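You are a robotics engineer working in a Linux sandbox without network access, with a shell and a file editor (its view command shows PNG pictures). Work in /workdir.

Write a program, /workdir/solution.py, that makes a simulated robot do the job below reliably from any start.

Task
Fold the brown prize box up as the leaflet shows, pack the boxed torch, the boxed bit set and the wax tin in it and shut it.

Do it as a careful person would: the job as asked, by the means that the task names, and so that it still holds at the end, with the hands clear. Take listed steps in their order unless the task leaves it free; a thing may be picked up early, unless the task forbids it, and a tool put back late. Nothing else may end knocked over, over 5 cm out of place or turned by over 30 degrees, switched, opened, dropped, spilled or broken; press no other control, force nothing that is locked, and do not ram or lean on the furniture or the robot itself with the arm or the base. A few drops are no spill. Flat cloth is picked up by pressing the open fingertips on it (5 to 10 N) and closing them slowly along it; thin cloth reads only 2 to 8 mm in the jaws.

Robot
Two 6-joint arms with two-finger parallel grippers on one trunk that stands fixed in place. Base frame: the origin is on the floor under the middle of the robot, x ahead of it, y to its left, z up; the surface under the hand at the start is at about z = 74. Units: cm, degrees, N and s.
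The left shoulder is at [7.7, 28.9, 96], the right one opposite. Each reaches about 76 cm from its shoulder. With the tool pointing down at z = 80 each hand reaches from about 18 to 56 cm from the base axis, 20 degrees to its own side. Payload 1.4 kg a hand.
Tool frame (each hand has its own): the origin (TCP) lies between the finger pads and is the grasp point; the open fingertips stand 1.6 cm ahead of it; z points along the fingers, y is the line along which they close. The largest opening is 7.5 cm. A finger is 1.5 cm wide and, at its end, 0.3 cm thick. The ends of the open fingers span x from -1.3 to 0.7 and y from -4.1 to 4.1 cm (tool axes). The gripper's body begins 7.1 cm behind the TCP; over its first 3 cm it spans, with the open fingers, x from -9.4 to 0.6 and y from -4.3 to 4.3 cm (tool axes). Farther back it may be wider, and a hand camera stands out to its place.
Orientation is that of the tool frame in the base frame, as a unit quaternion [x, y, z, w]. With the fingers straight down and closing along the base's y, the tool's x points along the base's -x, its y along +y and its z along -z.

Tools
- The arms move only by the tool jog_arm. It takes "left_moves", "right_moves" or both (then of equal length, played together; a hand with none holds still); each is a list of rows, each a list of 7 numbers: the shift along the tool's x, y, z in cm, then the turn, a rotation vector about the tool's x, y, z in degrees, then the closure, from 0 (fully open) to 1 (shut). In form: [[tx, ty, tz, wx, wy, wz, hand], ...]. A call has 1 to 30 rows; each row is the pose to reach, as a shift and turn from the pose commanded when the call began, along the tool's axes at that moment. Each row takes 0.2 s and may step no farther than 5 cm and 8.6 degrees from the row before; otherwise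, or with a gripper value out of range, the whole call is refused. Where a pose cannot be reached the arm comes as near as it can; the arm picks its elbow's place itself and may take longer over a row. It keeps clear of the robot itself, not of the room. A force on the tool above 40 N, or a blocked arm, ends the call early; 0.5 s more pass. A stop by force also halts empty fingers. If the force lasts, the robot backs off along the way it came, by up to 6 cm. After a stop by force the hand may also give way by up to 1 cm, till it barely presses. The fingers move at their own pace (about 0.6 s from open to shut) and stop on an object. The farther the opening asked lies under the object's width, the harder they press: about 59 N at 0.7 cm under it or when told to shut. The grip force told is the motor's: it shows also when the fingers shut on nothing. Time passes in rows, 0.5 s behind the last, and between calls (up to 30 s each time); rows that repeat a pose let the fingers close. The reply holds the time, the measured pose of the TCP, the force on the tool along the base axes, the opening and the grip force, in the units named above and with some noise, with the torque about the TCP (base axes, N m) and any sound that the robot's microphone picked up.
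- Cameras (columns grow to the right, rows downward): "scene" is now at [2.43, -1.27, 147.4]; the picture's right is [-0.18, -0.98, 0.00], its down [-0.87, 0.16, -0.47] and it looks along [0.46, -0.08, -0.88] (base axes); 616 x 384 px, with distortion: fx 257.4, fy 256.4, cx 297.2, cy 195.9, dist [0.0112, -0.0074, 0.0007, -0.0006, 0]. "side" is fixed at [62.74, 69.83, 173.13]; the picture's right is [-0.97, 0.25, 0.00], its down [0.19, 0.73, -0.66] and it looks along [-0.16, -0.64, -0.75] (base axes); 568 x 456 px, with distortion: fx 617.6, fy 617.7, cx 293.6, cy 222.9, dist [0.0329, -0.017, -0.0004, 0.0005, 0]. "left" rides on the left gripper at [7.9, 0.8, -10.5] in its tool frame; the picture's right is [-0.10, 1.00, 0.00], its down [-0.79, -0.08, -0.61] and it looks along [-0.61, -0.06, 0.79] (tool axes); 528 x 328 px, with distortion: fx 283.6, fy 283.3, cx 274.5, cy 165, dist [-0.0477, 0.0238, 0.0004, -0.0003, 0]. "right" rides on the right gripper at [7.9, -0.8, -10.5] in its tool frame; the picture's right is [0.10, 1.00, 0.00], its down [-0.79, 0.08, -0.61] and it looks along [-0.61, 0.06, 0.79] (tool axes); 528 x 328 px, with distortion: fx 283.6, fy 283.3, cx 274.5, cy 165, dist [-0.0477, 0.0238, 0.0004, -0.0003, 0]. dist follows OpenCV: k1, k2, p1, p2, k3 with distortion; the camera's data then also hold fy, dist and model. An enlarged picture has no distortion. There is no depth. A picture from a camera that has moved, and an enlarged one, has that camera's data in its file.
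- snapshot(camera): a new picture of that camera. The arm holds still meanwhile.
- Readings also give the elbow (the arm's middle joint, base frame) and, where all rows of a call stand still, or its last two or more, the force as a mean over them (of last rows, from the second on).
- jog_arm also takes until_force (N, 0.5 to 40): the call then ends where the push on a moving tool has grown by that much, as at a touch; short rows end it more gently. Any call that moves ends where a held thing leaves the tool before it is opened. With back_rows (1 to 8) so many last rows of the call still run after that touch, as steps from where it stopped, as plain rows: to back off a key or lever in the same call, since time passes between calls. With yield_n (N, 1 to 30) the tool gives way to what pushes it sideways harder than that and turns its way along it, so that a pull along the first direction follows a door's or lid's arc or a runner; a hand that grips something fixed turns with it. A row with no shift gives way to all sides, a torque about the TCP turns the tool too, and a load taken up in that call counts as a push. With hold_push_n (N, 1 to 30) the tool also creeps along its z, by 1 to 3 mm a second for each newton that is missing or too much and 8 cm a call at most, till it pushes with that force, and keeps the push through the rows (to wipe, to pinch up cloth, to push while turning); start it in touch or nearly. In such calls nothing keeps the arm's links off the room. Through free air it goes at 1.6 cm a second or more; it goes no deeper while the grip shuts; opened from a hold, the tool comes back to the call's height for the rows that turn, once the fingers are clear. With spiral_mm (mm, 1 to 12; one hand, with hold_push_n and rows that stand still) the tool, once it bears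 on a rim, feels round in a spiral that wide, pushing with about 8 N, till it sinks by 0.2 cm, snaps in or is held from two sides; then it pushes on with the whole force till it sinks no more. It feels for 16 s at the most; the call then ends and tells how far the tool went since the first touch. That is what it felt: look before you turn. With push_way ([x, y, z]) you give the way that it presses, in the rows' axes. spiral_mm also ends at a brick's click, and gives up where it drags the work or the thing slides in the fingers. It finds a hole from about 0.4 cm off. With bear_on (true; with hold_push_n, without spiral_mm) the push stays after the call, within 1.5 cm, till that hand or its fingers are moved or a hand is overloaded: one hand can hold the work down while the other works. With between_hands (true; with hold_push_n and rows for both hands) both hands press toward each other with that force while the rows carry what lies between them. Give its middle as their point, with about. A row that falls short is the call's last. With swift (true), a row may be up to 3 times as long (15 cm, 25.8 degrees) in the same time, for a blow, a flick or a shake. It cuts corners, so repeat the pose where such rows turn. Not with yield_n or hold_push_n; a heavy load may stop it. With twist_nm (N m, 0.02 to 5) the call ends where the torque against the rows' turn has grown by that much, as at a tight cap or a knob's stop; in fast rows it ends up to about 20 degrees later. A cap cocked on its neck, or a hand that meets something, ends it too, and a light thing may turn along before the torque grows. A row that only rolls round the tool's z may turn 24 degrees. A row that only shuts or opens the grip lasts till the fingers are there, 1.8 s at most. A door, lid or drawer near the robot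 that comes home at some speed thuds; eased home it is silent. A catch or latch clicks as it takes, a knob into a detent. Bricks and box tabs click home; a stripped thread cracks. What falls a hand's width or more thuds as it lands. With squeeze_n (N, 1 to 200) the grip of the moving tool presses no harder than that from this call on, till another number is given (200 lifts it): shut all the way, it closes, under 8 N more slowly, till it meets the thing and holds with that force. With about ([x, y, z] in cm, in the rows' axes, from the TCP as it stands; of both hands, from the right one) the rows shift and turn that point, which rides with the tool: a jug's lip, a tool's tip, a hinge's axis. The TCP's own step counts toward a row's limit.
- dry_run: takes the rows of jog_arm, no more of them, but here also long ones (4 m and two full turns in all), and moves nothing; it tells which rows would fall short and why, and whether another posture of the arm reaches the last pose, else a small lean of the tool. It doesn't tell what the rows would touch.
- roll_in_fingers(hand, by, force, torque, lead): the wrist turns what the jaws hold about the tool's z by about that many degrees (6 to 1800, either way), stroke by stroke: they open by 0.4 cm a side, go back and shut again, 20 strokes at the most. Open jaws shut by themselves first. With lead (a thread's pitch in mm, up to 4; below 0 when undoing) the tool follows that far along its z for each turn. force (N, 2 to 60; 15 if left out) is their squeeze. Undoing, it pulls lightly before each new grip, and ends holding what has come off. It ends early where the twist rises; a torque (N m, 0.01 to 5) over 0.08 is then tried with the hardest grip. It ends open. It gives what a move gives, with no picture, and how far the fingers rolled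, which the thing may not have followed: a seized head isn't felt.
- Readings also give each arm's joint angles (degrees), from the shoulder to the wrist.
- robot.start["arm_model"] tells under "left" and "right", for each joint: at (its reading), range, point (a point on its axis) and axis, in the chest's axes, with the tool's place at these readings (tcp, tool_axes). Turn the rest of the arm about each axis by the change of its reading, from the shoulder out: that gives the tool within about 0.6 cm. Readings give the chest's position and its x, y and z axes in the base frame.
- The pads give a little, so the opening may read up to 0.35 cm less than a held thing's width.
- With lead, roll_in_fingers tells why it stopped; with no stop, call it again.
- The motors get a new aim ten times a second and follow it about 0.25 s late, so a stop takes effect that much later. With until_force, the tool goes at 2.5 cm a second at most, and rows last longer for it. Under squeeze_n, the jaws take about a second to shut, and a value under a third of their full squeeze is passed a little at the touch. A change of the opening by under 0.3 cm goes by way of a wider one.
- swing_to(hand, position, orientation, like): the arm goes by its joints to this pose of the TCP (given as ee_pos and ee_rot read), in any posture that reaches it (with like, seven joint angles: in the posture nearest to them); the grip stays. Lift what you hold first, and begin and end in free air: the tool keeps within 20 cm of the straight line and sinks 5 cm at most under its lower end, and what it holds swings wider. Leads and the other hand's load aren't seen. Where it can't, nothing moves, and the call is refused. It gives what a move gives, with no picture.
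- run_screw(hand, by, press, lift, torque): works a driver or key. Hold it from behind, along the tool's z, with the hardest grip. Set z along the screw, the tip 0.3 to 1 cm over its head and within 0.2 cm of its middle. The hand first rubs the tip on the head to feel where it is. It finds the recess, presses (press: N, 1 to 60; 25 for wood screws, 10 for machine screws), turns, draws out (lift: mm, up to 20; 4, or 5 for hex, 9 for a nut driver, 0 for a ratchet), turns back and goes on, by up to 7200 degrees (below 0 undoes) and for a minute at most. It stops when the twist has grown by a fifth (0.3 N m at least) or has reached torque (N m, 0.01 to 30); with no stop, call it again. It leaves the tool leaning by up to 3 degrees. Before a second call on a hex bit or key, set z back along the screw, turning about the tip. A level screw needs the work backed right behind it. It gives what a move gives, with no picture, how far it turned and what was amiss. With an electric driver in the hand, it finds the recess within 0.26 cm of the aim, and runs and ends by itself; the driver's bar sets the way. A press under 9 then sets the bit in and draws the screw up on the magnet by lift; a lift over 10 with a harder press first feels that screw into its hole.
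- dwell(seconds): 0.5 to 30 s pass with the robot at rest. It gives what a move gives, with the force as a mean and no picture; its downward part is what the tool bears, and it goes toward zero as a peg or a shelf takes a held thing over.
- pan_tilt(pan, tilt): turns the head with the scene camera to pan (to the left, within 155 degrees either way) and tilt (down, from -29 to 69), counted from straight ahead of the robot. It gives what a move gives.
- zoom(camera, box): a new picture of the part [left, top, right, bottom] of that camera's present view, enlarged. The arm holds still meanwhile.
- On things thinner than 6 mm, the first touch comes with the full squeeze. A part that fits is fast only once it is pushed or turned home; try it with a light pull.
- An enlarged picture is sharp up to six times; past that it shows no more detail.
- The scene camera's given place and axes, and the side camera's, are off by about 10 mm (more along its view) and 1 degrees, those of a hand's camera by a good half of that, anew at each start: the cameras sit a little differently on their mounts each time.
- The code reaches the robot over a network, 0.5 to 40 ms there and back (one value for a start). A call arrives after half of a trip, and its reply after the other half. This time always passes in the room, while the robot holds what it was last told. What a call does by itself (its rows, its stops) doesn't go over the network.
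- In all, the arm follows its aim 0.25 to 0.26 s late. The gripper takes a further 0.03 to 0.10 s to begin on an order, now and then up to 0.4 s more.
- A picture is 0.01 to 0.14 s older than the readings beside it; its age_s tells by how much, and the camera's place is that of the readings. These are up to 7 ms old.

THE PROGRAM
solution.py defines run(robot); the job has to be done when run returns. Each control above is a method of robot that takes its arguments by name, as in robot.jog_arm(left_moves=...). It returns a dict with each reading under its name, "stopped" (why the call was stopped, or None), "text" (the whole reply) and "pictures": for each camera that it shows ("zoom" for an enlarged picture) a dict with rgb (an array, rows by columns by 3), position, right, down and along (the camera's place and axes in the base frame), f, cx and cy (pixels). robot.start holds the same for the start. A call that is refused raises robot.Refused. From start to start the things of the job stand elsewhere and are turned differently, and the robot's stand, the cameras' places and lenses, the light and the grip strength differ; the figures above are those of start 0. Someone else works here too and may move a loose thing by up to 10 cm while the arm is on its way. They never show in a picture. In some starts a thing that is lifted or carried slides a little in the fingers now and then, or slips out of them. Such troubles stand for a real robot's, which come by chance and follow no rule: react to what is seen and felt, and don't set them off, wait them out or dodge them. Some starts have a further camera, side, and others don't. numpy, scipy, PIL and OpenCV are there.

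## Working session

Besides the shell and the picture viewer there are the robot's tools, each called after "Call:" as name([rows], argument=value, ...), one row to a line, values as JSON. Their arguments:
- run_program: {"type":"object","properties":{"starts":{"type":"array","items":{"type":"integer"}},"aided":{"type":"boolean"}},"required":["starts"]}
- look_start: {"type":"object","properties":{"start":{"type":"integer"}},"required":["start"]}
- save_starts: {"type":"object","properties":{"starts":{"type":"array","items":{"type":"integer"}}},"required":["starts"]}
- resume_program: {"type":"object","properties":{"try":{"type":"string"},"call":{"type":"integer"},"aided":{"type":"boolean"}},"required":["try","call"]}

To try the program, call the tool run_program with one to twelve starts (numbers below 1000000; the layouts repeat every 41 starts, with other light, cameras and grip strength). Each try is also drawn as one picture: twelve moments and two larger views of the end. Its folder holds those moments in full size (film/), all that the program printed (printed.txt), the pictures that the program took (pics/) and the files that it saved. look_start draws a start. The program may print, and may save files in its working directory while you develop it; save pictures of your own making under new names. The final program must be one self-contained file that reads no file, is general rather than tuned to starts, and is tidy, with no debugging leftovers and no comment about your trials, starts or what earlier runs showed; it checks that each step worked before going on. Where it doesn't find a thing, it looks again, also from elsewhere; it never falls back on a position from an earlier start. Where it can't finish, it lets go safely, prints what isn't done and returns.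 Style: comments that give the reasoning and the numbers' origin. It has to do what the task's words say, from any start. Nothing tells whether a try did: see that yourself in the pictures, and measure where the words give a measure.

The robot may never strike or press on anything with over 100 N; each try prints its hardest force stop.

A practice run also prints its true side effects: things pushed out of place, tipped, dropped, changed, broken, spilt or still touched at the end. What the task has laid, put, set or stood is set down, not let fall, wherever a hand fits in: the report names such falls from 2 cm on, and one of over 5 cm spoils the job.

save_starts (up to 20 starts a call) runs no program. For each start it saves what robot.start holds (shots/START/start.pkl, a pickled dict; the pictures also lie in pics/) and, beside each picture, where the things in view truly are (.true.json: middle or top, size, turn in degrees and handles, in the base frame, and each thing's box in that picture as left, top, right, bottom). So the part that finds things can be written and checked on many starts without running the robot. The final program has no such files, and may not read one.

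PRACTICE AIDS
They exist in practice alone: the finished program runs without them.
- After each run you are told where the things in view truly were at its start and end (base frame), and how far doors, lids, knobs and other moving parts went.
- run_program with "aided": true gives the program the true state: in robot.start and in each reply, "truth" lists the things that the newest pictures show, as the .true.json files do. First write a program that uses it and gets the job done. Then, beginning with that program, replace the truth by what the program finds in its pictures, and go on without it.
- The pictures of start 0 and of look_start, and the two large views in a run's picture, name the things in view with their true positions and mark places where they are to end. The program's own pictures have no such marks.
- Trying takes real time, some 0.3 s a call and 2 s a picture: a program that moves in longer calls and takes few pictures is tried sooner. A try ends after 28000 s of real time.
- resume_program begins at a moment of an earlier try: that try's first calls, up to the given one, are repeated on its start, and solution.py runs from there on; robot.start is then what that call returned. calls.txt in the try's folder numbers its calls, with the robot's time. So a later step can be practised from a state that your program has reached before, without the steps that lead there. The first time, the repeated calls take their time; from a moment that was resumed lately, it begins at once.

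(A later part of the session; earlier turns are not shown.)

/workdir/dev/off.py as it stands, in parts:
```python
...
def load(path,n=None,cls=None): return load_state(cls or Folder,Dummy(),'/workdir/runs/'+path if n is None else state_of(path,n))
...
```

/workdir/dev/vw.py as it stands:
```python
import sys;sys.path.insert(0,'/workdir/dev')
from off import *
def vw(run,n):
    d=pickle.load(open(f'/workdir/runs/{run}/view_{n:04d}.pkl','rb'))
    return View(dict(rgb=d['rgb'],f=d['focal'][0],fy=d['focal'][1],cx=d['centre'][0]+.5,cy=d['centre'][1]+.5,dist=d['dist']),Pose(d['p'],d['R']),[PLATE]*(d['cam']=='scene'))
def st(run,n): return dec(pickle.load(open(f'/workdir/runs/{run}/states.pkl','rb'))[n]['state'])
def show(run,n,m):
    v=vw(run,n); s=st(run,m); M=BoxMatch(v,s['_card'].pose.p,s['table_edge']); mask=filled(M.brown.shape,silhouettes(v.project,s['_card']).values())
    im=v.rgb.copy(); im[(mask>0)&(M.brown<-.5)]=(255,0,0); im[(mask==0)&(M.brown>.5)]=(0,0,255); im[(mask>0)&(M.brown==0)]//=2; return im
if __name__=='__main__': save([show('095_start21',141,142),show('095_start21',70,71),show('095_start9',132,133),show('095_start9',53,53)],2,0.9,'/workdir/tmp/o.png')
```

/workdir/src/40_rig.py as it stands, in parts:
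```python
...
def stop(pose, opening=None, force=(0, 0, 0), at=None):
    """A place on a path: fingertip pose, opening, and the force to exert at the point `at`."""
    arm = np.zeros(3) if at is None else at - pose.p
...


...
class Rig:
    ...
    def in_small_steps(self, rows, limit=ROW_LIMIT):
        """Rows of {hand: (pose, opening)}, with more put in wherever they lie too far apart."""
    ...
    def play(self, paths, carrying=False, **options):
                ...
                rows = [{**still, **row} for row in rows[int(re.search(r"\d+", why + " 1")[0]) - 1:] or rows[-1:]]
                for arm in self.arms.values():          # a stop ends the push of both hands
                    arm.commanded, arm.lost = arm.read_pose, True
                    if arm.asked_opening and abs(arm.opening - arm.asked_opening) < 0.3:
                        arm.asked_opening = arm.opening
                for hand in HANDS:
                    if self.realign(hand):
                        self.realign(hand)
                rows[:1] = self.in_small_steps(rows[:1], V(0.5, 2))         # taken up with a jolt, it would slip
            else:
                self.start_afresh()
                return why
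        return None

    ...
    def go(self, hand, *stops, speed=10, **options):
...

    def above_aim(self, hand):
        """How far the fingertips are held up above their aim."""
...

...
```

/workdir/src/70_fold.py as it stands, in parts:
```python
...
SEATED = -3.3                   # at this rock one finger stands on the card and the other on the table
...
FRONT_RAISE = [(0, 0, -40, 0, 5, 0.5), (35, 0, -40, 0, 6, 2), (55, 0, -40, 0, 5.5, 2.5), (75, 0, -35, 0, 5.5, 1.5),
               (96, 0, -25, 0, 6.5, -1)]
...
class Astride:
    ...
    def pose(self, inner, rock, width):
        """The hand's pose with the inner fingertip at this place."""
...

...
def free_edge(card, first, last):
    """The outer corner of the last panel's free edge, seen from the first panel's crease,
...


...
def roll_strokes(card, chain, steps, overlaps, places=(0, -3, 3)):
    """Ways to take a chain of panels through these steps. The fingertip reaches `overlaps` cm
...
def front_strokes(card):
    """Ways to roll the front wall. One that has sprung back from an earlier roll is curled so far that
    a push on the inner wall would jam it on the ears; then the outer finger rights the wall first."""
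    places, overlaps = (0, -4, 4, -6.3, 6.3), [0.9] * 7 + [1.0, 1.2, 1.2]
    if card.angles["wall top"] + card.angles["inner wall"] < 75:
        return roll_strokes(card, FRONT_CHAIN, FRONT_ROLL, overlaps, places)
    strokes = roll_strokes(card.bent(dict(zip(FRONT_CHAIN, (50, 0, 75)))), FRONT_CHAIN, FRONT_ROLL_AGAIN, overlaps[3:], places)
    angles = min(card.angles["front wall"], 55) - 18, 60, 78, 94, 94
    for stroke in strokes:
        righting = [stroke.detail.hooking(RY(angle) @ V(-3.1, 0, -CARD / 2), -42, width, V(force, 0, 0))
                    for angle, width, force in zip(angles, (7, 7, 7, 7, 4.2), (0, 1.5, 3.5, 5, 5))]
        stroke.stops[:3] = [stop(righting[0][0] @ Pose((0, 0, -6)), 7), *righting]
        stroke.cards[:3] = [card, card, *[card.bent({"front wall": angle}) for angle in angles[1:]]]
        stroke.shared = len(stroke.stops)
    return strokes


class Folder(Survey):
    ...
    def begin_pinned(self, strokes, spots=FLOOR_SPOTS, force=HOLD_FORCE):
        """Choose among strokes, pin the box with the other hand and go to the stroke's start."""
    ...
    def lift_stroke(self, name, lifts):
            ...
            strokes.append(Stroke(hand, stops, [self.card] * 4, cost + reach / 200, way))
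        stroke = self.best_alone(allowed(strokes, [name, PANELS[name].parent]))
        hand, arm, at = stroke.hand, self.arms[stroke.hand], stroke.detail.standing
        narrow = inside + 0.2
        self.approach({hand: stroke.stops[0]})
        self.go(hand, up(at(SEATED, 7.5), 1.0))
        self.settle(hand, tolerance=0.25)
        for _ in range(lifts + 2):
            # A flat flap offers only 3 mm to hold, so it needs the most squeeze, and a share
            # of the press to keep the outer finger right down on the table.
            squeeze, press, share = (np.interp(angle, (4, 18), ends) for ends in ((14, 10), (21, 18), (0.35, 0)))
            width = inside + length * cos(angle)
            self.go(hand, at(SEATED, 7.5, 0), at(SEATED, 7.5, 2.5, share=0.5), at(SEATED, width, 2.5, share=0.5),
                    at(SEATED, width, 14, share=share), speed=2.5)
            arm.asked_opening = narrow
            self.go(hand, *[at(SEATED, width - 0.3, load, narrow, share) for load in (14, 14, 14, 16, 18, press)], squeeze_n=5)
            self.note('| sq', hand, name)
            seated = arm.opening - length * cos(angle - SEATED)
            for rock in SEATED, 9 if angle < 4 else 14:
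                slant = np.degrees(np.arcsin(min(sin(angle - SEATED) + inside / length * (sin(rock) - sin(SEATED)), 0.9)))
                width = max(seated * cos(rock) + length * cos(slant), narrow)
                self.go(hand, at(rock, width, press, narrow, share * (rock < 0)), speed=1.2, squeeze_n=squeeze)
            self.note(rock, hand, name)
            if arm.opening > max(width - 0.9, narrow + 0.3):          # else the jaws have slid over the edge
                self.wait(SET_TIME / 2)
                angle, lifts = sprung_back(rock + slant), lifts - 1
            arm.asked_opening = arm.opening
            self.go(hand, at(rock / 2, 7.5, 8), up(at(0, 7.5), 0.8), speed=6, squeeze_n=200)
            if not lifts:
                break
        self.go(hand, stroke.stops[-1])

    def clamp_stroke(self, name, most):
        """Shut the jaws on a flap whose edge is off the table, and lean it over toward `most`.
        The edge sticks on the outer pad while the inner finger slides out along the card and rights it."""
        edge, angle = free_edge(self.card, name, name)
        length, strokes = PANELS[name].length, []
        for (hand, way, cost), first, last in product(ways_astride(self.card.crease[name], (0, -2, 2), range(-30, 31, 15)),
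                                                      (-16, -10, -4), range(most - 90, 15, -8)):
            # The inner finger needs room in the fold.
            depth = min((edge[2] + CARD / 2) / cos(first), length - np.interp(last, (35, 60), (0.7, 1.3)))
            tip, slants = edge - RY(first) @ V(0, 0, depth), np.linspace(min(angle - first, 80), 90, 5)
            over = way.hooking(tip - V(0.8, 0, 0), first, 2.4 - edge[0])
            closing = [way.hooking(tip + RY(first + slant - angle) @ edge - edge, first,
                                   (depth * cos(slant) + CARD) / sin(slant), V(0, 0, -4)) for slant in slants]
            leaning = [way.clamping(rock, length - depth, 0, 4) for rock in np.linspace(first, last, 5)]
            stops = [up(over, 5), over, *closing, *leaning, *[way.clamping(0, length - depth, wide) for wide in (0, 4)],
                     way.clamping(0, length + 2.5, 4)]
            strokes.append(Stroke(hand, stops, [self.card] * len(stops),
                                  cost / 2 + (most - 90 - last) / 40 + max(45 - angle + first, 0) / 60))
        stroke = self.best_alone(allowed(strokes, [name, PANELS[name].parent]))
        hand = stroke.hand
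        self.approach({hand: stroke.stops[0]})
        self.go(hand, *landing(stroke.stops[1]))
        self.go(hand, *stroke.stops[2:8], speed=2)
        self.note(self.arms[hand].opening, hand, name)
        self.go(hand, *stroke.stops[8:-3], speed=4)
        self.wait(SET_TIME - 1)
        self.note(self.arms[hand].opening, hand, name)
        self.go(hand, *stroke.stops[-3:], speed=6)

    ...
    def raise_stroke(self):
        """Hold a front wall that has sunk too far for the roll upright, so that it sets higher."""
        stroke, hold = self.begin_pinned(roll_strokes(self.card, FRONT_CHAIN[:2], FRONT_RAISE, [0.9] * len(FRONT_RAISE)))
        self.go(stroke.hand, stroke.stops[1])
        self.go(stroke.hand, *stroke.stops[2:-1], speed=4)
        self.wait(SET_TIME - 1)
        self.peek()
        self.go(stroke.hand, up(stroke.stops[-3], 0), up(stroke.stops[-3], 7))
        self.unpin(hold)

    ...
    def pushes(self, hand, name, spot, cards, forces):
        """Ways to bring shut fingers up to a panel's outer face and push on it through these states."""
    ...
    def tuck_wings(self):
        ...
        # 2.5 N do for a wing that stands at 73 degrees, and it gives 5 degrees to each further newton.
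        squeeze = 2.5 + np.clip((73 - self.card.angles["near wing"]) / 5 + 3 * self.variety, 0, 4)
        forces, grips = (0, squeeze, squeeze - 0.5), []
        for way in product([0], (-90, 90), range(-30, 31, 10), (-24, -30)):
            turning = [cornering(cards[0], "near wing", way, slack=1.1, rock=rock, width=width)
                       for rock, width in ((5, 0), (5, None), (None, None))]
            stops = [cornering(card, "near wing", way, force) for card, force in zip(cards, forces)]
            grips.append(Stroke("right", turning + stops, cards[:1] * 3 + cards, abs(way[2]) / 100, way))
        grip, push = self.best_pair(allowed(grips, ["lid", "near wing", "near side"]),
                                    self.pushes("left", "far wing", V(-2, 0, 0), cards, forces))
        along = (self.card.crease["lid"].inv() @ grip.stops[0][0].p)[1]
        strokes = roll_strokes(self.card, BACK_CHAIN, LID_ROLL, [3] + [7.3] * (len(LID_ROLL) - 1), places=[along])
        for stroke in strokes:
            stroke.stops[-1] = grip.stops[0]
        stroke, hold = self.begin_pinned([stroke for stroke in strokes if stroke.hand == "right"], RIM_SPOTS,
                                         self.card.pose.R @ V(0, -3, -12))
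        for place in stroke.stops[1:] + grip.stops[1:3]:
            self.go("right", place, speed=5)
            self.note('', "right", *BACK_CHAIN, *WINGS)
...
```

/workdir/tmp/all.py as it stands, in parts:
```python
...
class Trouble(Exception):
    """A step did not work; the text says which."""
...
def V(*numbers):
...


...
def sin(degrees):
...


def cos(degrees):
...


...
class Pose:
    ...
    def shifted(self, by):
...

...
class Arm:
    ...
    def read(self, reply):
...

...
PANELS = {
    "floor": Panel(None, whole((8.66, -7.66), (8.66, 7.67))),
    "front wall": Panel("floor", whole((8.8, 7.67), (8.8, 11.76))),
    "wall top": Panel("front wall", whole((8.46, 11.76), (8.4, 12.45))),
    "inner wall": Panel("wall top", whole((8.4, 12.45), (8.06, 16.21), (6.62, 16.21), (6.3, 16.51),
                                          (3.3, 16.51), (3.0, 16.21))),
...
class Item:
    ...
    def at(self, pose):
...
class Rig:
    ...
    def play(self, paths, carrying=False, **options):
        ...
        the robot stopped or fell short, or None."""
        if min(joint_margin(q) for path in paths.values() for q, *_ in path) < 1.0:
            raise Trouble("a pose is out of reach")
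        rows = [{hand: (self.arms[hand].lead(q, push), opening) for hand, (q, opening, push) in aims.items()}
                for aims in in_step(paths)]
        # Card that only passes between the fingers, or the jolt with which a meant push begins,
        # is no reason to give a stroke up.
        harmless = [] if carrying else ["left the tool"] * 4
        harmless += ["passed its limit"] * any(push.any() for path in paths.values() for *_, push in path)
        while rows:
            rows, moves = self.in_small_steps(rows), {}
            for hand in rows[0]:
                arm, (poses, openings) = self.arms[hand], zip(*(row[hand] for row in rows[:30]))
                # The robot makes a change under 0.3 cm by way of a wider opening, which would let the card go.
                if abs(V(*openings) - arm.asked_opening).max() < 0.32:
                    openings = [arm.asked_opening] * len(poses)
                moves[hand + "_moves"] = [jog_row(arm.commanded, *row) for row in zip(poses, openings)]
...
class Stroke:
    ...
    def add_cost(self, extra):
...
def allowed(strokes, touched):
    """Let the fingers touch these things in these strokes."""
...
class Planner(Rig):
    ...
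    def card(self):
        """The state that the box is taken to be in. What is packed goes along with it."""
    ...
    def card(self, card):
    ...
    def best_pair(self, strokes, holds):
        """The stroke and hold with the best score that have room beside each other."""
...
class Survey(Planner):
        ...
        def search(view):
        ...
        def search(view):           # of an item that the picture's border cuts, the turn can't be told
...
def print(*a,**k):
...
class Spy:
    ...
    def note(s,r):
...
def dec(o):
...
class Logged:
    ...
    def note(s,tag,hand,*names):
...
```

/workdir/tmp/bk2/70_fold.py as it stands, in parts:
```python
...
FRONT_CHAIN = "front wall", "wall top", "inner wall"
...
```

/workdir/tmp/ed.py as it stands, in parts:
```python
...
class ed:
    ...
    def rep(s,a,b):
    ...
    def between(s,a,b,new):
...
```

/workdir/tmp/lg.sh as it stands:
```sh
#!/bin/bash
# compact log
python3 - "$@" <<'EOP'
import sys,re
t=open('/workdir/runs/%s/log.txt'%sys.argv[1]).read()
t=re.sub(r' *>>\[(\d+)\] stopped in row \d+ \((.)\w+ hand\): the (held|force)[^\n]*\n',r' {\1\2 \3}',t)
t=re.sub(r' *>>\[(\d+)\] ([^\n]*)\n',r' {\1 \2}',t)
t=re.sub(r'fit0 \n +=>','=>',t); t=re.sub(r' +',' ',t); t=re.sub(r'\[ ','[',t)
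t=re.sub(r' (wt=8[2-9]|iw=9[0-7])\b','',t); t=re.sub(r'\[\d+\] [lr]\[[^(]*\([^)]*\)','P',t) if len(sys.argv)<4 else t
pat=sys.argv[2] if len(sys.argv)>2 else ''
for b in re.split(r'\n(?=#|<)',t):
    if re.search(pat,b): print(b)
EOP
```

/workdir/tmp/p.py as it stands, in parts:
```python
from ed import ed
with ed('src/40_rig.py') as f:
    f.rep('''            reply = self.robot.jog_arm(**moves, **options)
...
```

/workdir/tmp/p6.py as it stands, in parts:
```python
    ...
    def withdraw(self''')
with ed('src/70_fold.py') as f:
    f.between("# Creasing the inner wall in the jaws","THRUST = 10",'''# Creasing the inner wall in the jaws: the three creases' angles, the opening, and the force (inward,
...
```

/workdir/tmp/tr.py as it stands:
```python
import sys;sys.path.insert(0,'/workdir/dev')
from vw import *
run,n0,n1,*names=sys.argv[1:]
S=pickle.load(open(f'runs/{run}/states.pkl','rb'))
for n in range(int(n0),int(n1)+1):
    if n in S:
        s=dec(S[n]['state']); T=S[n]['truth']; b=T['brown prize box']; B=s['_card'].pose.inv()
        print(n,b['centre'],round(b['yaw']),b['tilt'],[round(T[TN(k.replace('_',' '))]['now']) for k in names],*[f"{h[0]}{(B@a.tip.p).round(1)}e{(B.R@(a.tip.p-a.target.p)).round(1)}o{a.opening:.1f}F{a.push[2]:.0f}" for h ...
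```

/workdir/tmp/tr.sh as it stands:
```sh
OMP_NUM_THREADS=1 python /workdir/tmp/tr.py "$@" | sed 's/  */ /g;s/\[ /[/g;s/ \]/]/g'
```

```bash
cd /workdir && bash tmp/lg.sh 097_start65 'raise' full | cut -c1-400; grep -h -A1 'raise front' runs/0[6-9][0-6]*/log.txt | grep '^#' | sed 's/  */ /g' | cut -c1-300; bash tmp/tr.sh 097_start65 398 440 front_wall wall_top inner_wall | cut -c1-200
```

```text
#408 raise front wall <1.00 l[0 14]z[0 6] r[-4 -4]z[0 0]> [416] l[0.4 4.7 5.5]e[0.4 -3. 1.5]o0.0 (37.4,-7.7,-3.4) fw=13 wt=5 nfe=80 nbe=-1 fs=79
=> [421 790s] (37.9,-11.3,-3.3) fw=18 nbe=0 T (38.1,-11.4,-3.9) fw=13 wt=5 nfe=80 fs=79 
#421 raise front wall <0.86 l[0 14]z[0 6] r[0 -4]z[0 0]> [429] l[0.2 4.7 5.2]e[0.2 -3. 1.2]o0.0 (37.4,-7.7,-3.4) fw=13 wt=5 nfe=80
=> [434 814s] (37.9,-11.3,-3.4) T (38.1,-11.4,-3.9) fw=13 wt=5 nfe=80 
#434 raise front wall <0.90 l[0 14]z[0 6] r[0 -4]z[0 0]> [442] l[0.4 4.6 5.4]e[0.4 -3.1 1.4]o0.0 (37.4,-7.7,-3.4) fw=13 wt=5 nfe=80
=> [447 838s] (37.9,-11.3,-3.4) T (38.1,-11.4,-3.9) fw=13 wt=5 nfe=80 

#241 raise front wall <1.00 l[ 0 13]z[0 6] r[-4 -4]z[0 0]> [249] l[0.2 5.7 5.5]e[ 0.2 -1.9 1.4]o0.0 (35.6,-16.8,-3.4) fw=92 wt=50 iw=12 nfe=102 ffe=108
#216 raise front wall <1.00 l[ 0 13]z[0 6] r[-4 -4]z[0 0]> [224] l[0.1 6.3 5.1]e[ 0.1 -1.4 1.1]o0.0 (39.8,-10.3,-2.7) fw=92 wt=50 iw=8 ns=79 nfe=102 fs=76 ffe=106 fbe=-3
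#271 raise front wall <1.00 l[ 0 14]z[0 6] r[-4 -4]z[0 0]> [279] l[0. 7.1 4.3]e[ 0. -0.5 0.2]o0.0 (41.0,-12.6,-0.6) fw=94 wt=15 iw=43 ns=77 nfe=109 fs=75 ffe=104
#267 raise front wall <1.00 l[ 0 13]z[0 6] r[-5 -4]z[0 0]> [275] l[0.2 7.3 4.7]e[ 0.2 -0.4 0.7]o0.0 (39.5,-15.9,0.1) fw=94 wt=14 iw=44 ns=78 nfe=112 nW=0 ffe=112
#245 raise front wall <1.00 l[ 0 13]z[0 6] r[-5 -4]z[0 0]> [253] l[-0.2 7.3 4.3]e[-0.2 -0.3 0.2]o0.0 (39.9,-11.9,-5.6) fw=94 wt=3 iw=52 ns=78 nfe=109 nW=1 fs=77 ffe=106 fbe=-6
#716 raise front wall TROUBLE NoRoom the hands have no room to work together
#735 raise front wall TROUBLE NoRoom the hands have no room to work together
398 [36.2, -17.2, 74.2] 178 0 [13, 5, 37]
399 [36.2, -17.2, 74.2] 178 0 [13, 5, 37]
401 [36.2, -17.2, 74.2] 178 0 [13, 5, 37] l[-4.3 2.6 6.3]e[0.2 -0.4 0.4]o0.0F0 r[-0.7 -18.9 5.5]e[-0.7 0.1 -0.5]o0.0F0
402 [36.2, -17.2, 74.2] 178 0 [13, 5, 37] l[-4.3 2.6 6.3]e[0.2 -0.4 0.4]o0.0F0 r[-0.7 -18.9 5.5]e[-0.7 0.1 -0.5]o0.0F0
403 [36.2, -17.2, 74.1] 178 0 [13, 5, 37] l[-4.4 3. 0.1]e[0.1 0. 0.1]o0.0F-7 r[-0.4 -19.2 0.2]e[-0.4 -0.2 0.2]o0.0F-7
404 [37.4, -7.8, 74.1] 177 0 [17, 5, 37] l[-3. 14.7 0.1]e[0.3 0.7 0.1]o0.0F-7 r[-0. -7.7 0.4]e[-0.3 0.5 0.4]o0.0F-7
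405 [37.4, -7.8, 74.2] 177 0 [17, 5, 37] l[-4.4 3.3 5.8]e[0.1 0.3 -0.1]o0.0F0 r[0.1 -18.9 6.]e[0.1 0.1 0.]o0.0F0
406 [37.4, -7.8, 74.2] 177 0 [17, 5, 37]
407 [37.4, -7.8, 74.2] 177 0 [17, 5, 37]
408 [37.4, -7.8, 74.2] 177 0 [17, 5, 37]
410 [37.4, -7.8, 74.2] 177 0 [17, 5, 37] l[-0.3 13.7 6.3]e[-0.3 0.2 0.1]o0.0F0 r[-4.9 -4.1 5.7]e[-0.4 -0.1 -0.3]o0.0F0
411 [37.4, -7.8, 74.2] 177 0 [17, 5, 37] l[-0.3 13.7 6.3]e[-0.3 0.2 0.1]o0.0F0 r[-4.9 -4.1 5.7]e[-0.4 -0.1 -0.3]o0.0F0
412 [37.4, -7.7, 74.1] 177 0 [17, 5, 37] l[-0.3 13.7 6.3]e[-0.3 0.2 0.1]o0.0F0 r[-4.8 -4.1 0.1]e[-0.3 -0.1 0.2]o0.0F-16
413 [37.4, -7.7, 74.1] 177 0 [0, 4, 30] l[-0.1 13.4 1.3]e[-0.1 -0.1 0.2]o0.0F0 r[-4.8 -4.1 0.1]e[-0.3 -0.1 0.2]o0.0F-16
414 [37.4, -7.7, 74.1] 177 0 [13, 5, 33] l[0.4 4.7 5.5]e[0.4 -2.9 1.5]o0.0F-1 r[-4.8 -4.1 0.1]e[-0.3 -0.1 0.2]o0.0F-16
415 [37.4, -7.7, 74.1] 177 0 [13, 5, 33] l[0.4 4.7 5.5]e[0.4 -3. 1.5]o0.0F-1 r[-4.8 -4.1 0.1]e[-0.3 -0.1 0.2]o0.0F-16
416 [37.4, -7.7, 74.1] 177 0 [13, 5, 33] l[0.4 4.7 5.5]e[0.4 -3. 1.5]o0.0F-1 r[-4.8 -4.1 0.1]e[-0.3 -0.1 0.2]o0.0F-16
417 [37.4, -7.7, 74.1] 177 0 [13, 5, 33] l[-0.1 9.1 10.6]e[-0.1 0.1 -0.3]o0.0F0 r[-4.8 -4.1 0.1]e[-0.3 -0.1 0.2]o0.0F-16
418 [37.4, -7.7, 74.1] 177 0 [13, 5, 33] l[-0.1 9.2 10.6]e[-0.1 0.1 -0.3]o0.0F0 r[-4.8 -3.8 5.8]e[-0.3 0.2 -0.1]o0.0F0
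419 [37.4, -7.7, 74.1] 177 0 [13, 5, 33]
420 [37.4, -7.7, 74.1] 177 0 [13, 5, 33]
421 [37.4, -7.7, 74.1] 177 0 [13, 5, 33]
423 [37.4, -7.7, 74.1] 177 0 [13, 5, 33] l[-0.3 13.7 5.7]e[-0.3 0.1 -0.1]o0.0F0 r[0.1 -4.1 5.8]e[0.1 -0.1 -0.1]o0.0F0
424 [37.4, -7.7, 74.1] 177 0 [13, 5, 33] l[-0.3 13.7 5.7]e[-0.3 0.1 -0.1]o0.0F0 r[0.1 -4.1 5.8]e[0.1 -0.1 -0.1]o0.0F0
425 [37.4, -7.7, 74.1] 177 0 [13, 5, 33] l[-0.2 13.6 5.7]e[-0.2 0. -0.1]o0.0F0 r[-0.2 -4.2 0.1]e[-0.2 -0.2 0.1]o0.0F-16
426 [37.4, -7.7, 74.1] 177 0 [0, 2, 26] l[-0.3 13.5 1.2]e[-0.3 -0.2 0.4]o0.0F0 r[-0.2 -4.2 0.1]e[-0.2 -0.2 0.1]o0.0F-16
427 [37.4, -7.7, 74.1] 177 0 [13, 5, 33] l[0.3 4.8 5.2]e[0.3 -2.9 1.2]o0.0F-1 r[-0.2 -4.2 0.1]e[-0.2 -0.2 0.1]o0.0F-16
428 [37.4, -7.7, 74.1] 177 0 [13, 5, 33] l[0.2 4.7 5.2]e[0.2 -3. 1.2]o0.0F-1 r[-0.2 -4.2 0.1]e[-0.2 -0.2 0.1]o0.0F-16
429 [37.4, -7.7, 74.1] 177 0 [13, 5, 33] l[0.2 4.7 5.2]e[0.2 -3. 1.2]o0.0F-1 r[-0.2 -4.2 0.1]e[-0.2 -0.2 0.1]o0.0F-16
430 [37.4, -7.7, 74.1] 177 0 [13, 5, 33] l[0.1 9. 10.7]e[0.1 -0. -0.2]o0.0F0 r[-0.2 -4.2 0.1]e[-0.2 -0.2 0.1]o0.0F-16
431 [37.4, -7.7, 74.1] 177 0 [13, 5, 33] l[0.1 9. 10.7]e[0.1 -0. -0.2]o0.0F0 r[-0.2 -4. 5.8]e[-0.2 -0. -0.1]o0.0F0
432 [37.4, -7.7, 74.1] 177 0 [13, 5, 33]
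433 [37.4, -7.7, 74.1] 177 0 [13, 5, 33]
434 [37.4, -7.7, 74.1] 177 0 [13, 5, 33]
436 [37.4, -7.7, 74.1] 177 0 [13, 5, 33] l[0. 13.5 5.8]e[0. -0.1 0.1]o0.0F0 r[-0.4 -3.8 6.]e[-0.4 0.2 0.]o0.0F0
437 [37.4, -7.7, 74.1] 177 0 [13, 5, 33] l[0. 13.5 5.8]e[0. -0.1 0.1]o0.0F0 r[-0.4 -3.8 6.]e[-0.4 0.2 0.]o0.0F0
438 [37.4, -7.7, 74.1] 177 0 [13, 5, 33] l[0. 13.5 5.8]e[0. -0.1 0.1]o0.0F0 r[-0.3 -3.9 0.1]e[-0.3 0.1 0.1]o0.0F-16
439 [37.4, -7.7, 74.1] 177 0 [0, 3, 29] l[-0.3 13.3 1.2]e[-0.3 -0.4 0.5]o0.0F0 r[-0.3 -3.9 0.1]e[-0.3 0.1 0.1]o0.0F-16
440 [37.4, -7.7, 74.1] 177 0 [13, 5, 33] l[0.4 4.6 5.4]e[0.4 -3. 1.4]o0.0F-1 r[-0.3 -3.9 0.1]e[-0.3 0.1 0.1]o0.0F-16
```

```bash
cd /workdir && cat > tmp/e10.py <<'E'
from ed import ed
with ed('src/70_fold.py') as f:
    f.rep('''        self.note(self.arms[hand].opening, hand, name)
        self.go(hand, *stroke.stops[8:-3], speed=4)''','''        self.note(self.arms[hand].opening, hand, name)
        if self.above_aim(hand) < -0.85:        # they have sunk onto the card, and leaning them would shove it along
            raise Trouble("the jaws slid off the " + name)
        self.go(hand, *stroke.stops[8:-3], speed=4)''')
    f.rep('''        stroke, hold = self.begin_pinned(roll_strokes(self.card, FRONT_CHAIN[:2], FRONT_RAISE, [0.9] * len(FRONT_RAISE)))
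''','''        strokes = roll_strokes(self.card, FRONT_CHAIN[:2], FRONT_RAISE, [0.9] * len(FRONT_RAISE))
        overhang = PANELS["inner wall"].length * max(cos(free_edge(self.card, "front wall", "inner wall")[1]), 0)
        for stroke in strokes:          # the finger comes down beyond an inner wall that leans out
            stroke.stops[:2] = [stop(place[0].shifted(overhang * self.card.pose.R[:, 1]), 0) for place in stroke.stops[:2]]
        stroke, hold = self.begin_pinned(strokes)
''')
    f.rep('''        grip, push = self.best_pair(allowed(grips, ["lid", "near wing", "near side"]),
                                    self.pushes("left", "far wing", V(-2, 0, 0), cards, forces))
''','''        pushes = self.pushes("left", "far wing", spot := V(-2, 0, 0), cards, forces)
        for push in pushes:         # a finger that stands off meets the wing next to its crease, with no leverage
            push.add_cost(max(np.linalg.norm(push.stops[3][0].p - cards[1].frame["far wing"] @ spot) - 0.9, 0))
        grip, push = self.best_pair(allowed(grips, ["lid", "near wing", "near side"]), pushes)
''')
    f.between('''            # A flat flap offers only 3 mm''','''            if arm.opening > max(width - 0.9''','''            # A flat flap offers only 3 mm to hold, so it needs the most squeeze, and a share of the press to
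            # keep the outer finger right down on the table. Later the inner finger needs it all, or it would slip.
            squeeze, press, share = (np.interp(angle, (4, 18), ends) for ends in ((14, 10), (21, 18), (0.35, 0)))
            seat, width = np.interp(angle, (3, 6, 13), (SEATED, -2, -0.3)), inside + length * cos(angle)
            self.go(hand, at(SEATED, 7.5, 0), at(SEATED, 7.5, 2.5, share=0.5), at(seat, width, 2.5, share=0.5),
                    at(seat, width, 14, share=share), speed=2.5)
            arm.asked_opening = narrow
            self.go(hand, *[at(seat, width - 0.3, load, narrow, share) for load in (14, 14, 14, 16, 18, press)], squeeze_n=5)
            self.note('| sq', hand, name)
            seated = arm.opening - length * cos(angle - seat)
            for rock in seat, seat + (12.3 if angle < 4 else 17):
                slant = np.degrees(np.arcsin(min(sin(angle - seat) + inside / length * (sin(rock) - sin(seat)), 0.9)))
                width = max(seated * cos(rock) + length * cos(slant), narrow)
                self.go(hand, at(rock, width, press, narrow, share * (rock < 0)), speed=1.2, squeeze_n=squeeze)
            self.note(int(rock), hand, name)
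''')
with ed('src/40_rig.py') as f:
    f.rep('''                rows[:1] = self.in_small_steps(rows[:1], V(0.5, 2))         # taken up with a jolt, it would slip
''','''                # The pinning hand takes its push up first, and both do so gently, or the box would slip.
                waiting = {hand: (self.arms[hand].commanded, rows[0][hand][1]) for hand in paths}
                rows[:1] = self.in_small_steps([{**rows[0], **waiting}, rows[0]], V(0.5, 2))
''')
E
cat tmp/ed.py; mkdir -p tmp/bk10 && cp src/*.py tmp/bk10/ && PYTHONPATH=tmp python tmp/e10.py && diff -r src tmp/bk10 | head -90; bash tmp/tr.sh 097_start48 238 251 front_wall wall_top inner_wall near_front_ear | cut -c1-120;  bash tmp/tr.sh 097_start48 268 310 front_wall wall_top inner_wall near_front_ear | cut -c1-110 | awk 'NR<4 || NR%3==0'
```

```text
"""usage: with ed('src/x.py') as f: f.rep(a,b); f.between(a,b,new)  -- failures are reported, the rest is still written"""
class ed:
    def __init__(s,p): s.p='/workdir/'+p; s.s=open(s.p).read()
    def __enter__(s): return s
    def __exit__(s,*a): open(s.p,'w').write(s.s)
    def rep(s,a,b):
        if a not in s.s: print('MISSING',s.p,a[:70])
        s.s=s.s.replace(a,b)
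    def between(s,a,b,new):
        i=s.s.find(a); k=len(s.s) if b is None else s.s.find(b,i+1)
        if i<0 or k<0: print('MISSING',s.p,a[:50] if i<0 else b[:50]); open('/workdir/tmp/lost.txt','w').write(new); return
        s.s=s.s[:i]+new+s.s[k:]
diff -r src/40_rig.py tmp/bk10/40_rig.py
112,114c112
<                 # The pinning hand takes its push up first, and both do so gently, or the box would slip.
<                 waiting = {hand: (self.arms[hand].commanded, rows[0][hand][1]) for hand in paths}
<                 rows[:1] = self.in_small_steps([{**rows[0], **waiting}, rows[0]], V(0.5, 2))
---
>                 rows[:1] = self.in_small_steps(rows[:1], V(0.5, 2))         # taken up with a jolt, it would slip
diff -r src/70_fold.py tmp/bk10/70_fold.py
184,185c184,185
<             # A flat flap offers only 3 mm to hold, so it needs the most squeeze, and a share of the press to
<             # keep the outer finger right down on the table. Later the inner finger needs it all, or it would slip.
---
>             # A flat flap offers only 3 mm to hold, so it needs the most squeeze, and a share
>             # of the press to keep the outer finger right down on the table.
187,189c187,189
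<             seat, width = np.interp(angle, (3, 6, 13), (SEATED, -2, -0.3)), inside + length * cos(angle)
<             self.go(hand, at(SEATED, 7.5, 0), at(SEATED, 7.5, 2.5, share=0.5), at(seat, width, 2.5, share=0.5),
<                     at(seat, width, 14, share=share), speed=2.5)
---
>             width = inside + length * cos(angle)
>             self.go(hand, at(SEATED, 7.5, 0), at(SEATED, 7.5, 2.5, share=0.5), at(SEATED, width, 2.5, share=0.5),
>                     at(SEATED, width, 14, share=share), speed=2.5)
191c191
<             self.go(hand, *[at(seat, width - 0.3, load, narrow, share) for load in (14, 14, 14, 16, 18, press)], squeeze_n=5)
---
>             self.go(hand, *[at(SEATED, width - 0.3, load, narrow, share) for load in (14, 14, 14, 16, 18, press)], squeeze_n=5)
193,195c193,195
<             seated = arm.opening - length * cos(angle - seat)
<             for rock in seat, seat + (12.3 if angle < 4 else 17):
<                 slant = np.degrees(np.arcsin(min(sin(angle - seat) + inside / length * (sin(rock) - sin(seat)), 0.9)))
---
>             seated = arm.opening - length * cos(angle - SEATED)
>             for rock in SEATED, 9 if angle < 4 else 14:
>                 slant = np.degrees(np.arcsin(min(sin(angle - SEATED) + inside / length * (sin(rock) - sin(SEATED)), 0.9)))
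198c198
<             self.note(int(rock), hand, name)
---
>             self.note(rock, hand, name)
232,233d231
<         if self.above_aim(hand) < -0.85:        # they have sunk onto the card, and leaning them would shove it along
<             raise Trouble("the jaws slid off the " + name)
352,356c350
<         strokes = roll_strokes(self.card, FRONT_CHAIN[:2], FRONT_RAISE, [0.9] * len(FRONT_RAISE))
<         overhang = PANELS["inner wall"].length * max(cos(free_edge(self.card, "front wall", "inner wall")[1]), 0)
<         for stroke in strokes:          # the finger comes down beyond an inner wall that leans out
<             stroke.stops[:2] = [stop(place[0].shifted(overhang * self.card.pose.R[:, 1]), 0) for place in stroke.stops[:2]]
<         stroke, hold = self.begin_pinned(strokes)
---
>         stroke, hold = self.begin_pinned(roll_strokes(self.card, FRONT_CHAIN[:2], FRONT_RAISE, [0.9] * len(FRONT_RAISE)))
520,523c514,515
<         pushes = self.pushes("left", "far wing", spot := V(-2, 0, 0), cards, forces)
<         for push in pushes:         # a finger that stands off meets the wing next to its crease, with no leverage
<             push.add_cost(max(np.linalg.norm(push.stops[3][0].p - cards[1].frame["far wing"] @ spot) - 0.9, 0))
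<         grip, push = self.best_pair(allowed(grips, ["lid", "near wing", "near side"]), pushes)
---
>         grip, push = self.best_pair(allowed(grips, ["lid", "near wing", "near side"]),
>                                     self.pushes("left", "far wing", V(-2, 0, 0), cards, forces))
238 [39.1, -8.9, 74.1] -180 0 [91, 7, 81, 92] l[-3.9 6.8 3.8]e[0.1 0.3 0.1]o3.8F-18 r[-4.6 -3.9 0.2]e[-0.1 0.1 0.3]o0.0F
239 [39.1, -8.9, 74.1] -180 0 [92, 8, 82, 98] l[-3.9 6.7 3.7]e[0.1 0.2 -0.1]o3.8F-19 r[-4.6 -3.9 0.2]e[-0.1 0.1 0.3]o0.0
240 [39.1, -8.9, 74.1] -180 0 [92, 11, 83, 99] l[-3.9 6.7 3.6]e[0.1 -0. 0.6]o3.8F-21 r[-4.6 -3.9 0.2]e[-0.1 0.1 0.2]o0.0
241 [39.1, -8.9, 74.1] -180 0 [92, 12, 86, 98] l[-3.9 6.8 3.5]e[0.1 0. 0.4]o3.8F-24 r[-4.6 -3.9 0.2]e[-0.1 0.1 0.2]o0.0F
242 [39.1, -8.9, 74.1] -180 0 [92, 12, 88, 98] l[-4.1 6.9 3.2]e[-0.1 0.2 0.1]o3.8F-27 r[-4.6 -3.9 0.2]e[-0.1 0.1 0.2]o0.
243 [39.1, -8.9, 74.1] -180 0 [92, 12, 92, 97] l[-4.1 7. 3.]e[-0.1 0.3 -0.1]o3.8F-28 r[-4.6 -3.9 0.2]e[-0.1 0.1 0.2]o0.0
244 [39.1, -8.9, 74.1] -180 0 [91, 12, 96, 96] l[-4.1 7.1 2.8]e[-0.1 0.3 -0.2]o3.8F-28 r[-4.6 -3.9 0.2]e[-0.1 0.1 0.2]o0
245 [39.1, -8.9, 74.1] -180 0 [89, 20, 110, 89] l[-4. 6.8 1.3]e[-0. 0.1 -1.7]o3.6F-28 r[-4.6 -3.9 0.2]e[-0.1 0.1 0.3]o0.
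246 [39.1, -8.8, 74.1] -180 0 [89, 24, 115, 89] l[-3.7 6.8 0.]e[0.3 -0.1 -2.5]o3.3F-20 r[-4.6 -3.8 0.2]e[-0.1 0.2 0.3]o0
247 [39.1, -8.7, 74.1] -180 0 [89, 27, 116, 89] l[-3.7 6.8 0.1]e[0.3 -0.3 -2.3]o3.0F-12 r[-4.6 -3.8 0.2]e[-0.1 0.2 0.3]o
248 [39.1, -8.7, 74.3] -180 1 [90, 25, 118, 90] l[-3.8 6.7 0.4]e[0.2 -0.6 -1.7]o3.0F-8 r[-4.6 -3.8 0.3]e[-0.1 0.2 0.3]o0
249 [39.1, -8.8, 74.1] -180 0 [52, 9, 66, 82] l[-3.9 7. 0.3]e[-0. 0.4 -0.1]o7.5F-0 r[-4.6 -3.8 0.2]e[-0.1 0.2 0.3]o0.0F-
250 [39.1, -8.7, 74.1] -180 0 [52, 9, 66, 82] l[-3.9 7. 0.3]e[0. 0.1 0.]o7.5F0 r[-4.6 -3.8 0.2]e[-0.1 0.2 0.3]o0.0F-16
251 [39.1, -8.7, 74.1] -180 0 [52, 9, 66, 82] l[-3.9 7. 0.3]e[0. 0.1 0.]o7.5F0 r[-4.6 -3.8 0.2]e[-0.1 0.2 0.3]o0.0F-16
268 [39.1, -8.6, 74.1] -180 0 [76, 16, 93, 86] l[-3.5 5. 6.3]e[0.5 -1.3 1.9]o4.1F-2 r[-0.1 -4. 0.3]e[-0.1 0. 0
269 [39.1, -8.6, 74.1] -180 0 [75, 16, 94, 86] l[-3.5 5.1 5.4]e[0.5 -1.3 1.1]o3.6F-12 r[-0.1 -4. 0.3]e[-0.1 0.
270 [39.1, -8.6, 74.1] -180 0 [75, 16, 95, 86] l[-3.5 5.1 5.3]e[0.5 -1.3 0.9]o3.6F-16 r[-0.1 -4. 0.2]e[-0.1 0.
273 [39.1, -8.6, 74.1] -180 0 [76, 16, 96, 86] l[-3.7 5.2 5.1]e[0.3 -1.2 0.7]o3.6F-21 r[-0.1 -4. 0.2]e[-0.1 0.
276 [39.1, -8.5, 74.1] -180 0 [78, 17, 104, 88] l[-3.8 5.1 4.3]e[0.2 -1.4 0.6]o3.6F-27 r[-0.1 -4. 0.2]e[-0.1 0
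279 [39.1, -8.5, 74.1] -180 0 [78, 17, 104, 88] l[-3.8 5.1 4.3]e[0.2 -1.4 0.6]o3.6F-27 r[-0.1 -4. 0.2]e[-0.1 0
282 [39.2, -8.5, 74.1] -180 0 [78, 17, 104, 88] l[-3.9 5.2 3.5]e[0.1 -1.5 0.5]o3.3F-28 r[-0.1 -3.9 0.2]e[-0.1 
285 [39.2, -8.5, 74.1] -180 0 [79, 17, 104, 88] l[-3.9 5.2 3.5]e[0.1 -1.5 0.5]o3.3F-28 r[-0.1 -3.9 0.2]e[-0.1 
288 [39.2, -8.5, 74.1] -180 0 [80, 18, 104, 88] l[-3.6 5.1 3.5]e[0.4 -1.8 1.1]o2.6F-25 r[-0.1 -3.9 0.2]e[-0.1 
291 [39.2, -8.5, 74.1] -180 0 [81, 18, 104, 88] l[-3.6 5.1 3.5]e[0.4 -1.9 1.]o2.6F-25 r[-0.1 -3.9 0.2]e[-0.1 0
294 [39.2, -8.5, 74.1] -180 0 [84, 18, 105, 89] l[-3.4 5. 3.6]e[0.6 -2.1 1.2]o1.9F-21 r[-0.1 -3.9 0.2]e[-0.1 0
297 [39.2, -8.5, 74.1] -180 0 [86, 18, 106, 89] l[-3.4 5. 3.5]e[0.6 -2.2 1.2]o1.9F-21 r[-0.1 -3.9 0.2]e[-0.1 0
300 [39.1, -8.3, 74.1] -180 0 [74, 16, 99, 87] l[-3.2 4.2 3.9]e[0.8 -3. 1.4]o1.1F0 r[-0.1 -3.8 0.2]e[-0.1 0.2 
303 [39.1, -8.3, 74.1] 180 0 [49, 10, 67, 82] l[-3.7 6.1 3.1]e[0.3 -1.1 0.6]o1.1F0 r[7.1 5.7 5.7]e[-0.1 0.1 -0
306 [39.1, -8.3, 74.1] 180 0 [49, 10, 67, 82] l[-3.7 6.2 3.1]e[0.3 -1.1 0.6]o1.1F0 r[7.1 5.6 5.9]e[-0.1 -0. 0.
309 [39.1, -8.3, 74.1] 180 0 [46, 10, 67, 82] l[-3.8 6.5 3.]e[0.2 -0.7 0.5]o0.9F0 r[5.1 3.2 0.3]e[-2.1 -2.4 -4
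```

```bash
cd /workdir && cat > tmp/a7.py <<'E'
import sys;sys.path.insert(0,'/workdir/dev')
from vw import *
out={0:[],1:[]}
for f in sorted(glob.glob('runs/09*/log.txt')+glob.glob('runs/08*/log.txt')):
    run=f.split('/')[1]; t=re.sub(' +',' ',open(f).read()); bs=[b for b in re.split(r'\n(?=#)',t) if re.match(r'#\d+ roll front',b)]
    if not bs: continue
    S=pickle.load(open(f'runs/{run}/states.pkl','rb')); k=0
    for b in bs:
        if 'NoRoom' in b or 'Moved' in b: continue
        a=dec(S[int(re.match(r'#(\d+)',b)[1])]['state'])['_card'].angles
        m=re.search(r' :(\d+,-?\d+,\d+)',b)
        out[min(k,1)].append('%s:%d/%d>%s%s%s'%(run[9:],a['front wall'],a['wall top']+a['inner wall'],m and m[1],'' if 'click' in b else ' FAIL','F' if 'passed its' in b else '')); k+=1
for k in out: builtins.print(k,'  '.join(out[k]))
E
OMP_NUM_THREADS=1 timeout 300 python tmp/a7.py
```

```text
0 19:54/58>92,42,11 FAILF  58:58/55>93,45,8 FAIL  1:55/60>92,15,43  58:43/48>90,7,63  2:42/49>87,4,62 FAILF  7:46/47>91,3,59  10:45/46>91,3,61  5:39/49>89,3,64  6:43/50>91,3,59 FAIL  8:44/47>90,4,62  11:40/49>89,8,61  12:53/55>89,15,50  13:41/51>89,4,64  14:46/48>92,4,57  15:40/54>92,3,60  16:44/49>92,4,58  18:42/49>91,4,60  41:52/58>91,4,64  20:44/47>91,4,62F  22:45/47>91,4,61 FAILF  23:44/47>91,4,61  24:45/47>91,4,59 FAIL  25:50/55>89,11,56  26:46/45>92,4,56  27:40/51>89,4,60  28:42/48>89,5,60  29:42/49>89,4,59  22:38/54>88,9,63  29:38/50>87,4,63  11:42/48>91,5,60  17:40/52>92,6,59  21:38/60>92,5,58  29:43/50>86,4,62 FAILF  50:37/58>91,3,60  62:40/53>91,5,59 FAIL  63:40/55>90,3,59  69:44/49>91,5,56  70:41/49>88,5,62  9:38/59>90,4,61  103:39/53>89,4,65  111:42/48>88,7,60  43:42/50>91,3,62  44:45/48>91,3,60  48:41/51>91,8,58 FAIL  53:41/49>89,3,62  59:45/46>92,5,59 FAILF  65:46/47>92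,4,56 FAILF  66:39/51>84,8,69  67:39/56>91,4,61  91:40/55>92,4,61
1 19:48/119>92,40,54 FAIL  19:50/121>92,37,56  58:60/61>92,52,11 FAIL  58:55/94>92,54,11  2:52/76>92,3,75  6:51/74>85,7,78  22:55/107>92,27,69  24:49/65>93,5,67 FAIL  24:49/70>90,2,76  62:60/98>92,31,64  62:48/179>91,85,94 FAIL  48:52/73>76,16,93 FAIL  48:42/75>93,10,65  59:55/106>91,37,67
```

```bash
cd /workdir && sed -i 's/card.angles\["wall top"\] + card.angles\["inner wall"\] < 75/card.angles["wall top"] + card.angles["inner wall"] < 68/' src/70_fold.py && bash build.sh dev/x.py && cat > tmp/a8.py <<'E'
import sys;sys.path.insert(0,'/workdir/dev')
from vw import *
class J(Logged,Job):
    def dry_run(s,rows): return []
for run,n,m in ('097_start65',408,'raise_stroke'),('097_start43',531,'tuck_wings'),('097_start67',532,'tuck_wings'),('097_start67',567,'tuck_wings'),('097_start59',570,'tuck_wings'),('087_start27',509,'tuck_wings'),('097_start48',258,'front_stroke'):
    j=object.__new__(J); j.__dict__.update(st(run,n)); j.rehearsing=True
    print(run,m,end=' ')
    try: getattr(j,m)()
    except Ready: print()
    except Trouble as e: print('NOROOM')
E
(OMP_NUM_THREADS=1 timeout 200 python tmp/a8.py & OMP_NUM_THREADS=1 ALL=1 timeout 280 python dev/mock1.py 3 | tail -5 | cut -c1-300; wait)
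```

```text
097_start65 raise_stroke <1.00 l[ 0 15]z[0 6] r[-4 -4]z[0 0]> 
097_start43 tuck_wings <0.39 r[-7 -4]z[ 1 -8] l[11 -2]z[0 6]> <0.94 r[ -3 -22]z[ 0 -5] l[-5  7]z[1 3]> 
097_start67 tuck_wings <0.26 r[-7 -4]z[ 1 -6] l[11 -2]z[0 6]> <0.84 r[ -3 -21]z[ 0 -5] l[-5  7]z[1 3]> 
097_start67 tuck_wings NOROOM
097_start59 tuck_wings <0.46 r[-7 -4]z[ 1 -8] l[11 -2]z[0 6]> <0.88 r[ -3 -21]z[ 0 -5] l[0 7]z[0 3]> 
087_start27 tuck_wings <0.52 r[-7 -4]z[ 1 -8] l[11 -2]z[1 6]> <0.90 r[ -3 -21]z[ 0 -5] l[-5  7]z[1 3]> 
097_start48 front_stroke <0.57 l[-4  7]z[-6  0] r[7 7]z[-1 -3]> <0.81 l[-4  8]z[0 7] r[ 0 -4]z[-2 -5]> 
3 e28 cal cal (42,-10,-4)l10 liNSr8 beNSr3 liFSr7 beFSr4 beNFEr6 beFFEl3 crIWl4 roFWl7l8 (36,-7,12)l10 beNBEr6 beFBEr4 liNWr8 beNWr7 liFWr8 beFWr8 liLFr8 beLFr5 liLr9 raBWr6 paBTl7/68 paBBSl10/16 paWTl10/240 shLr5r9l8r8 T760 cpu43
```

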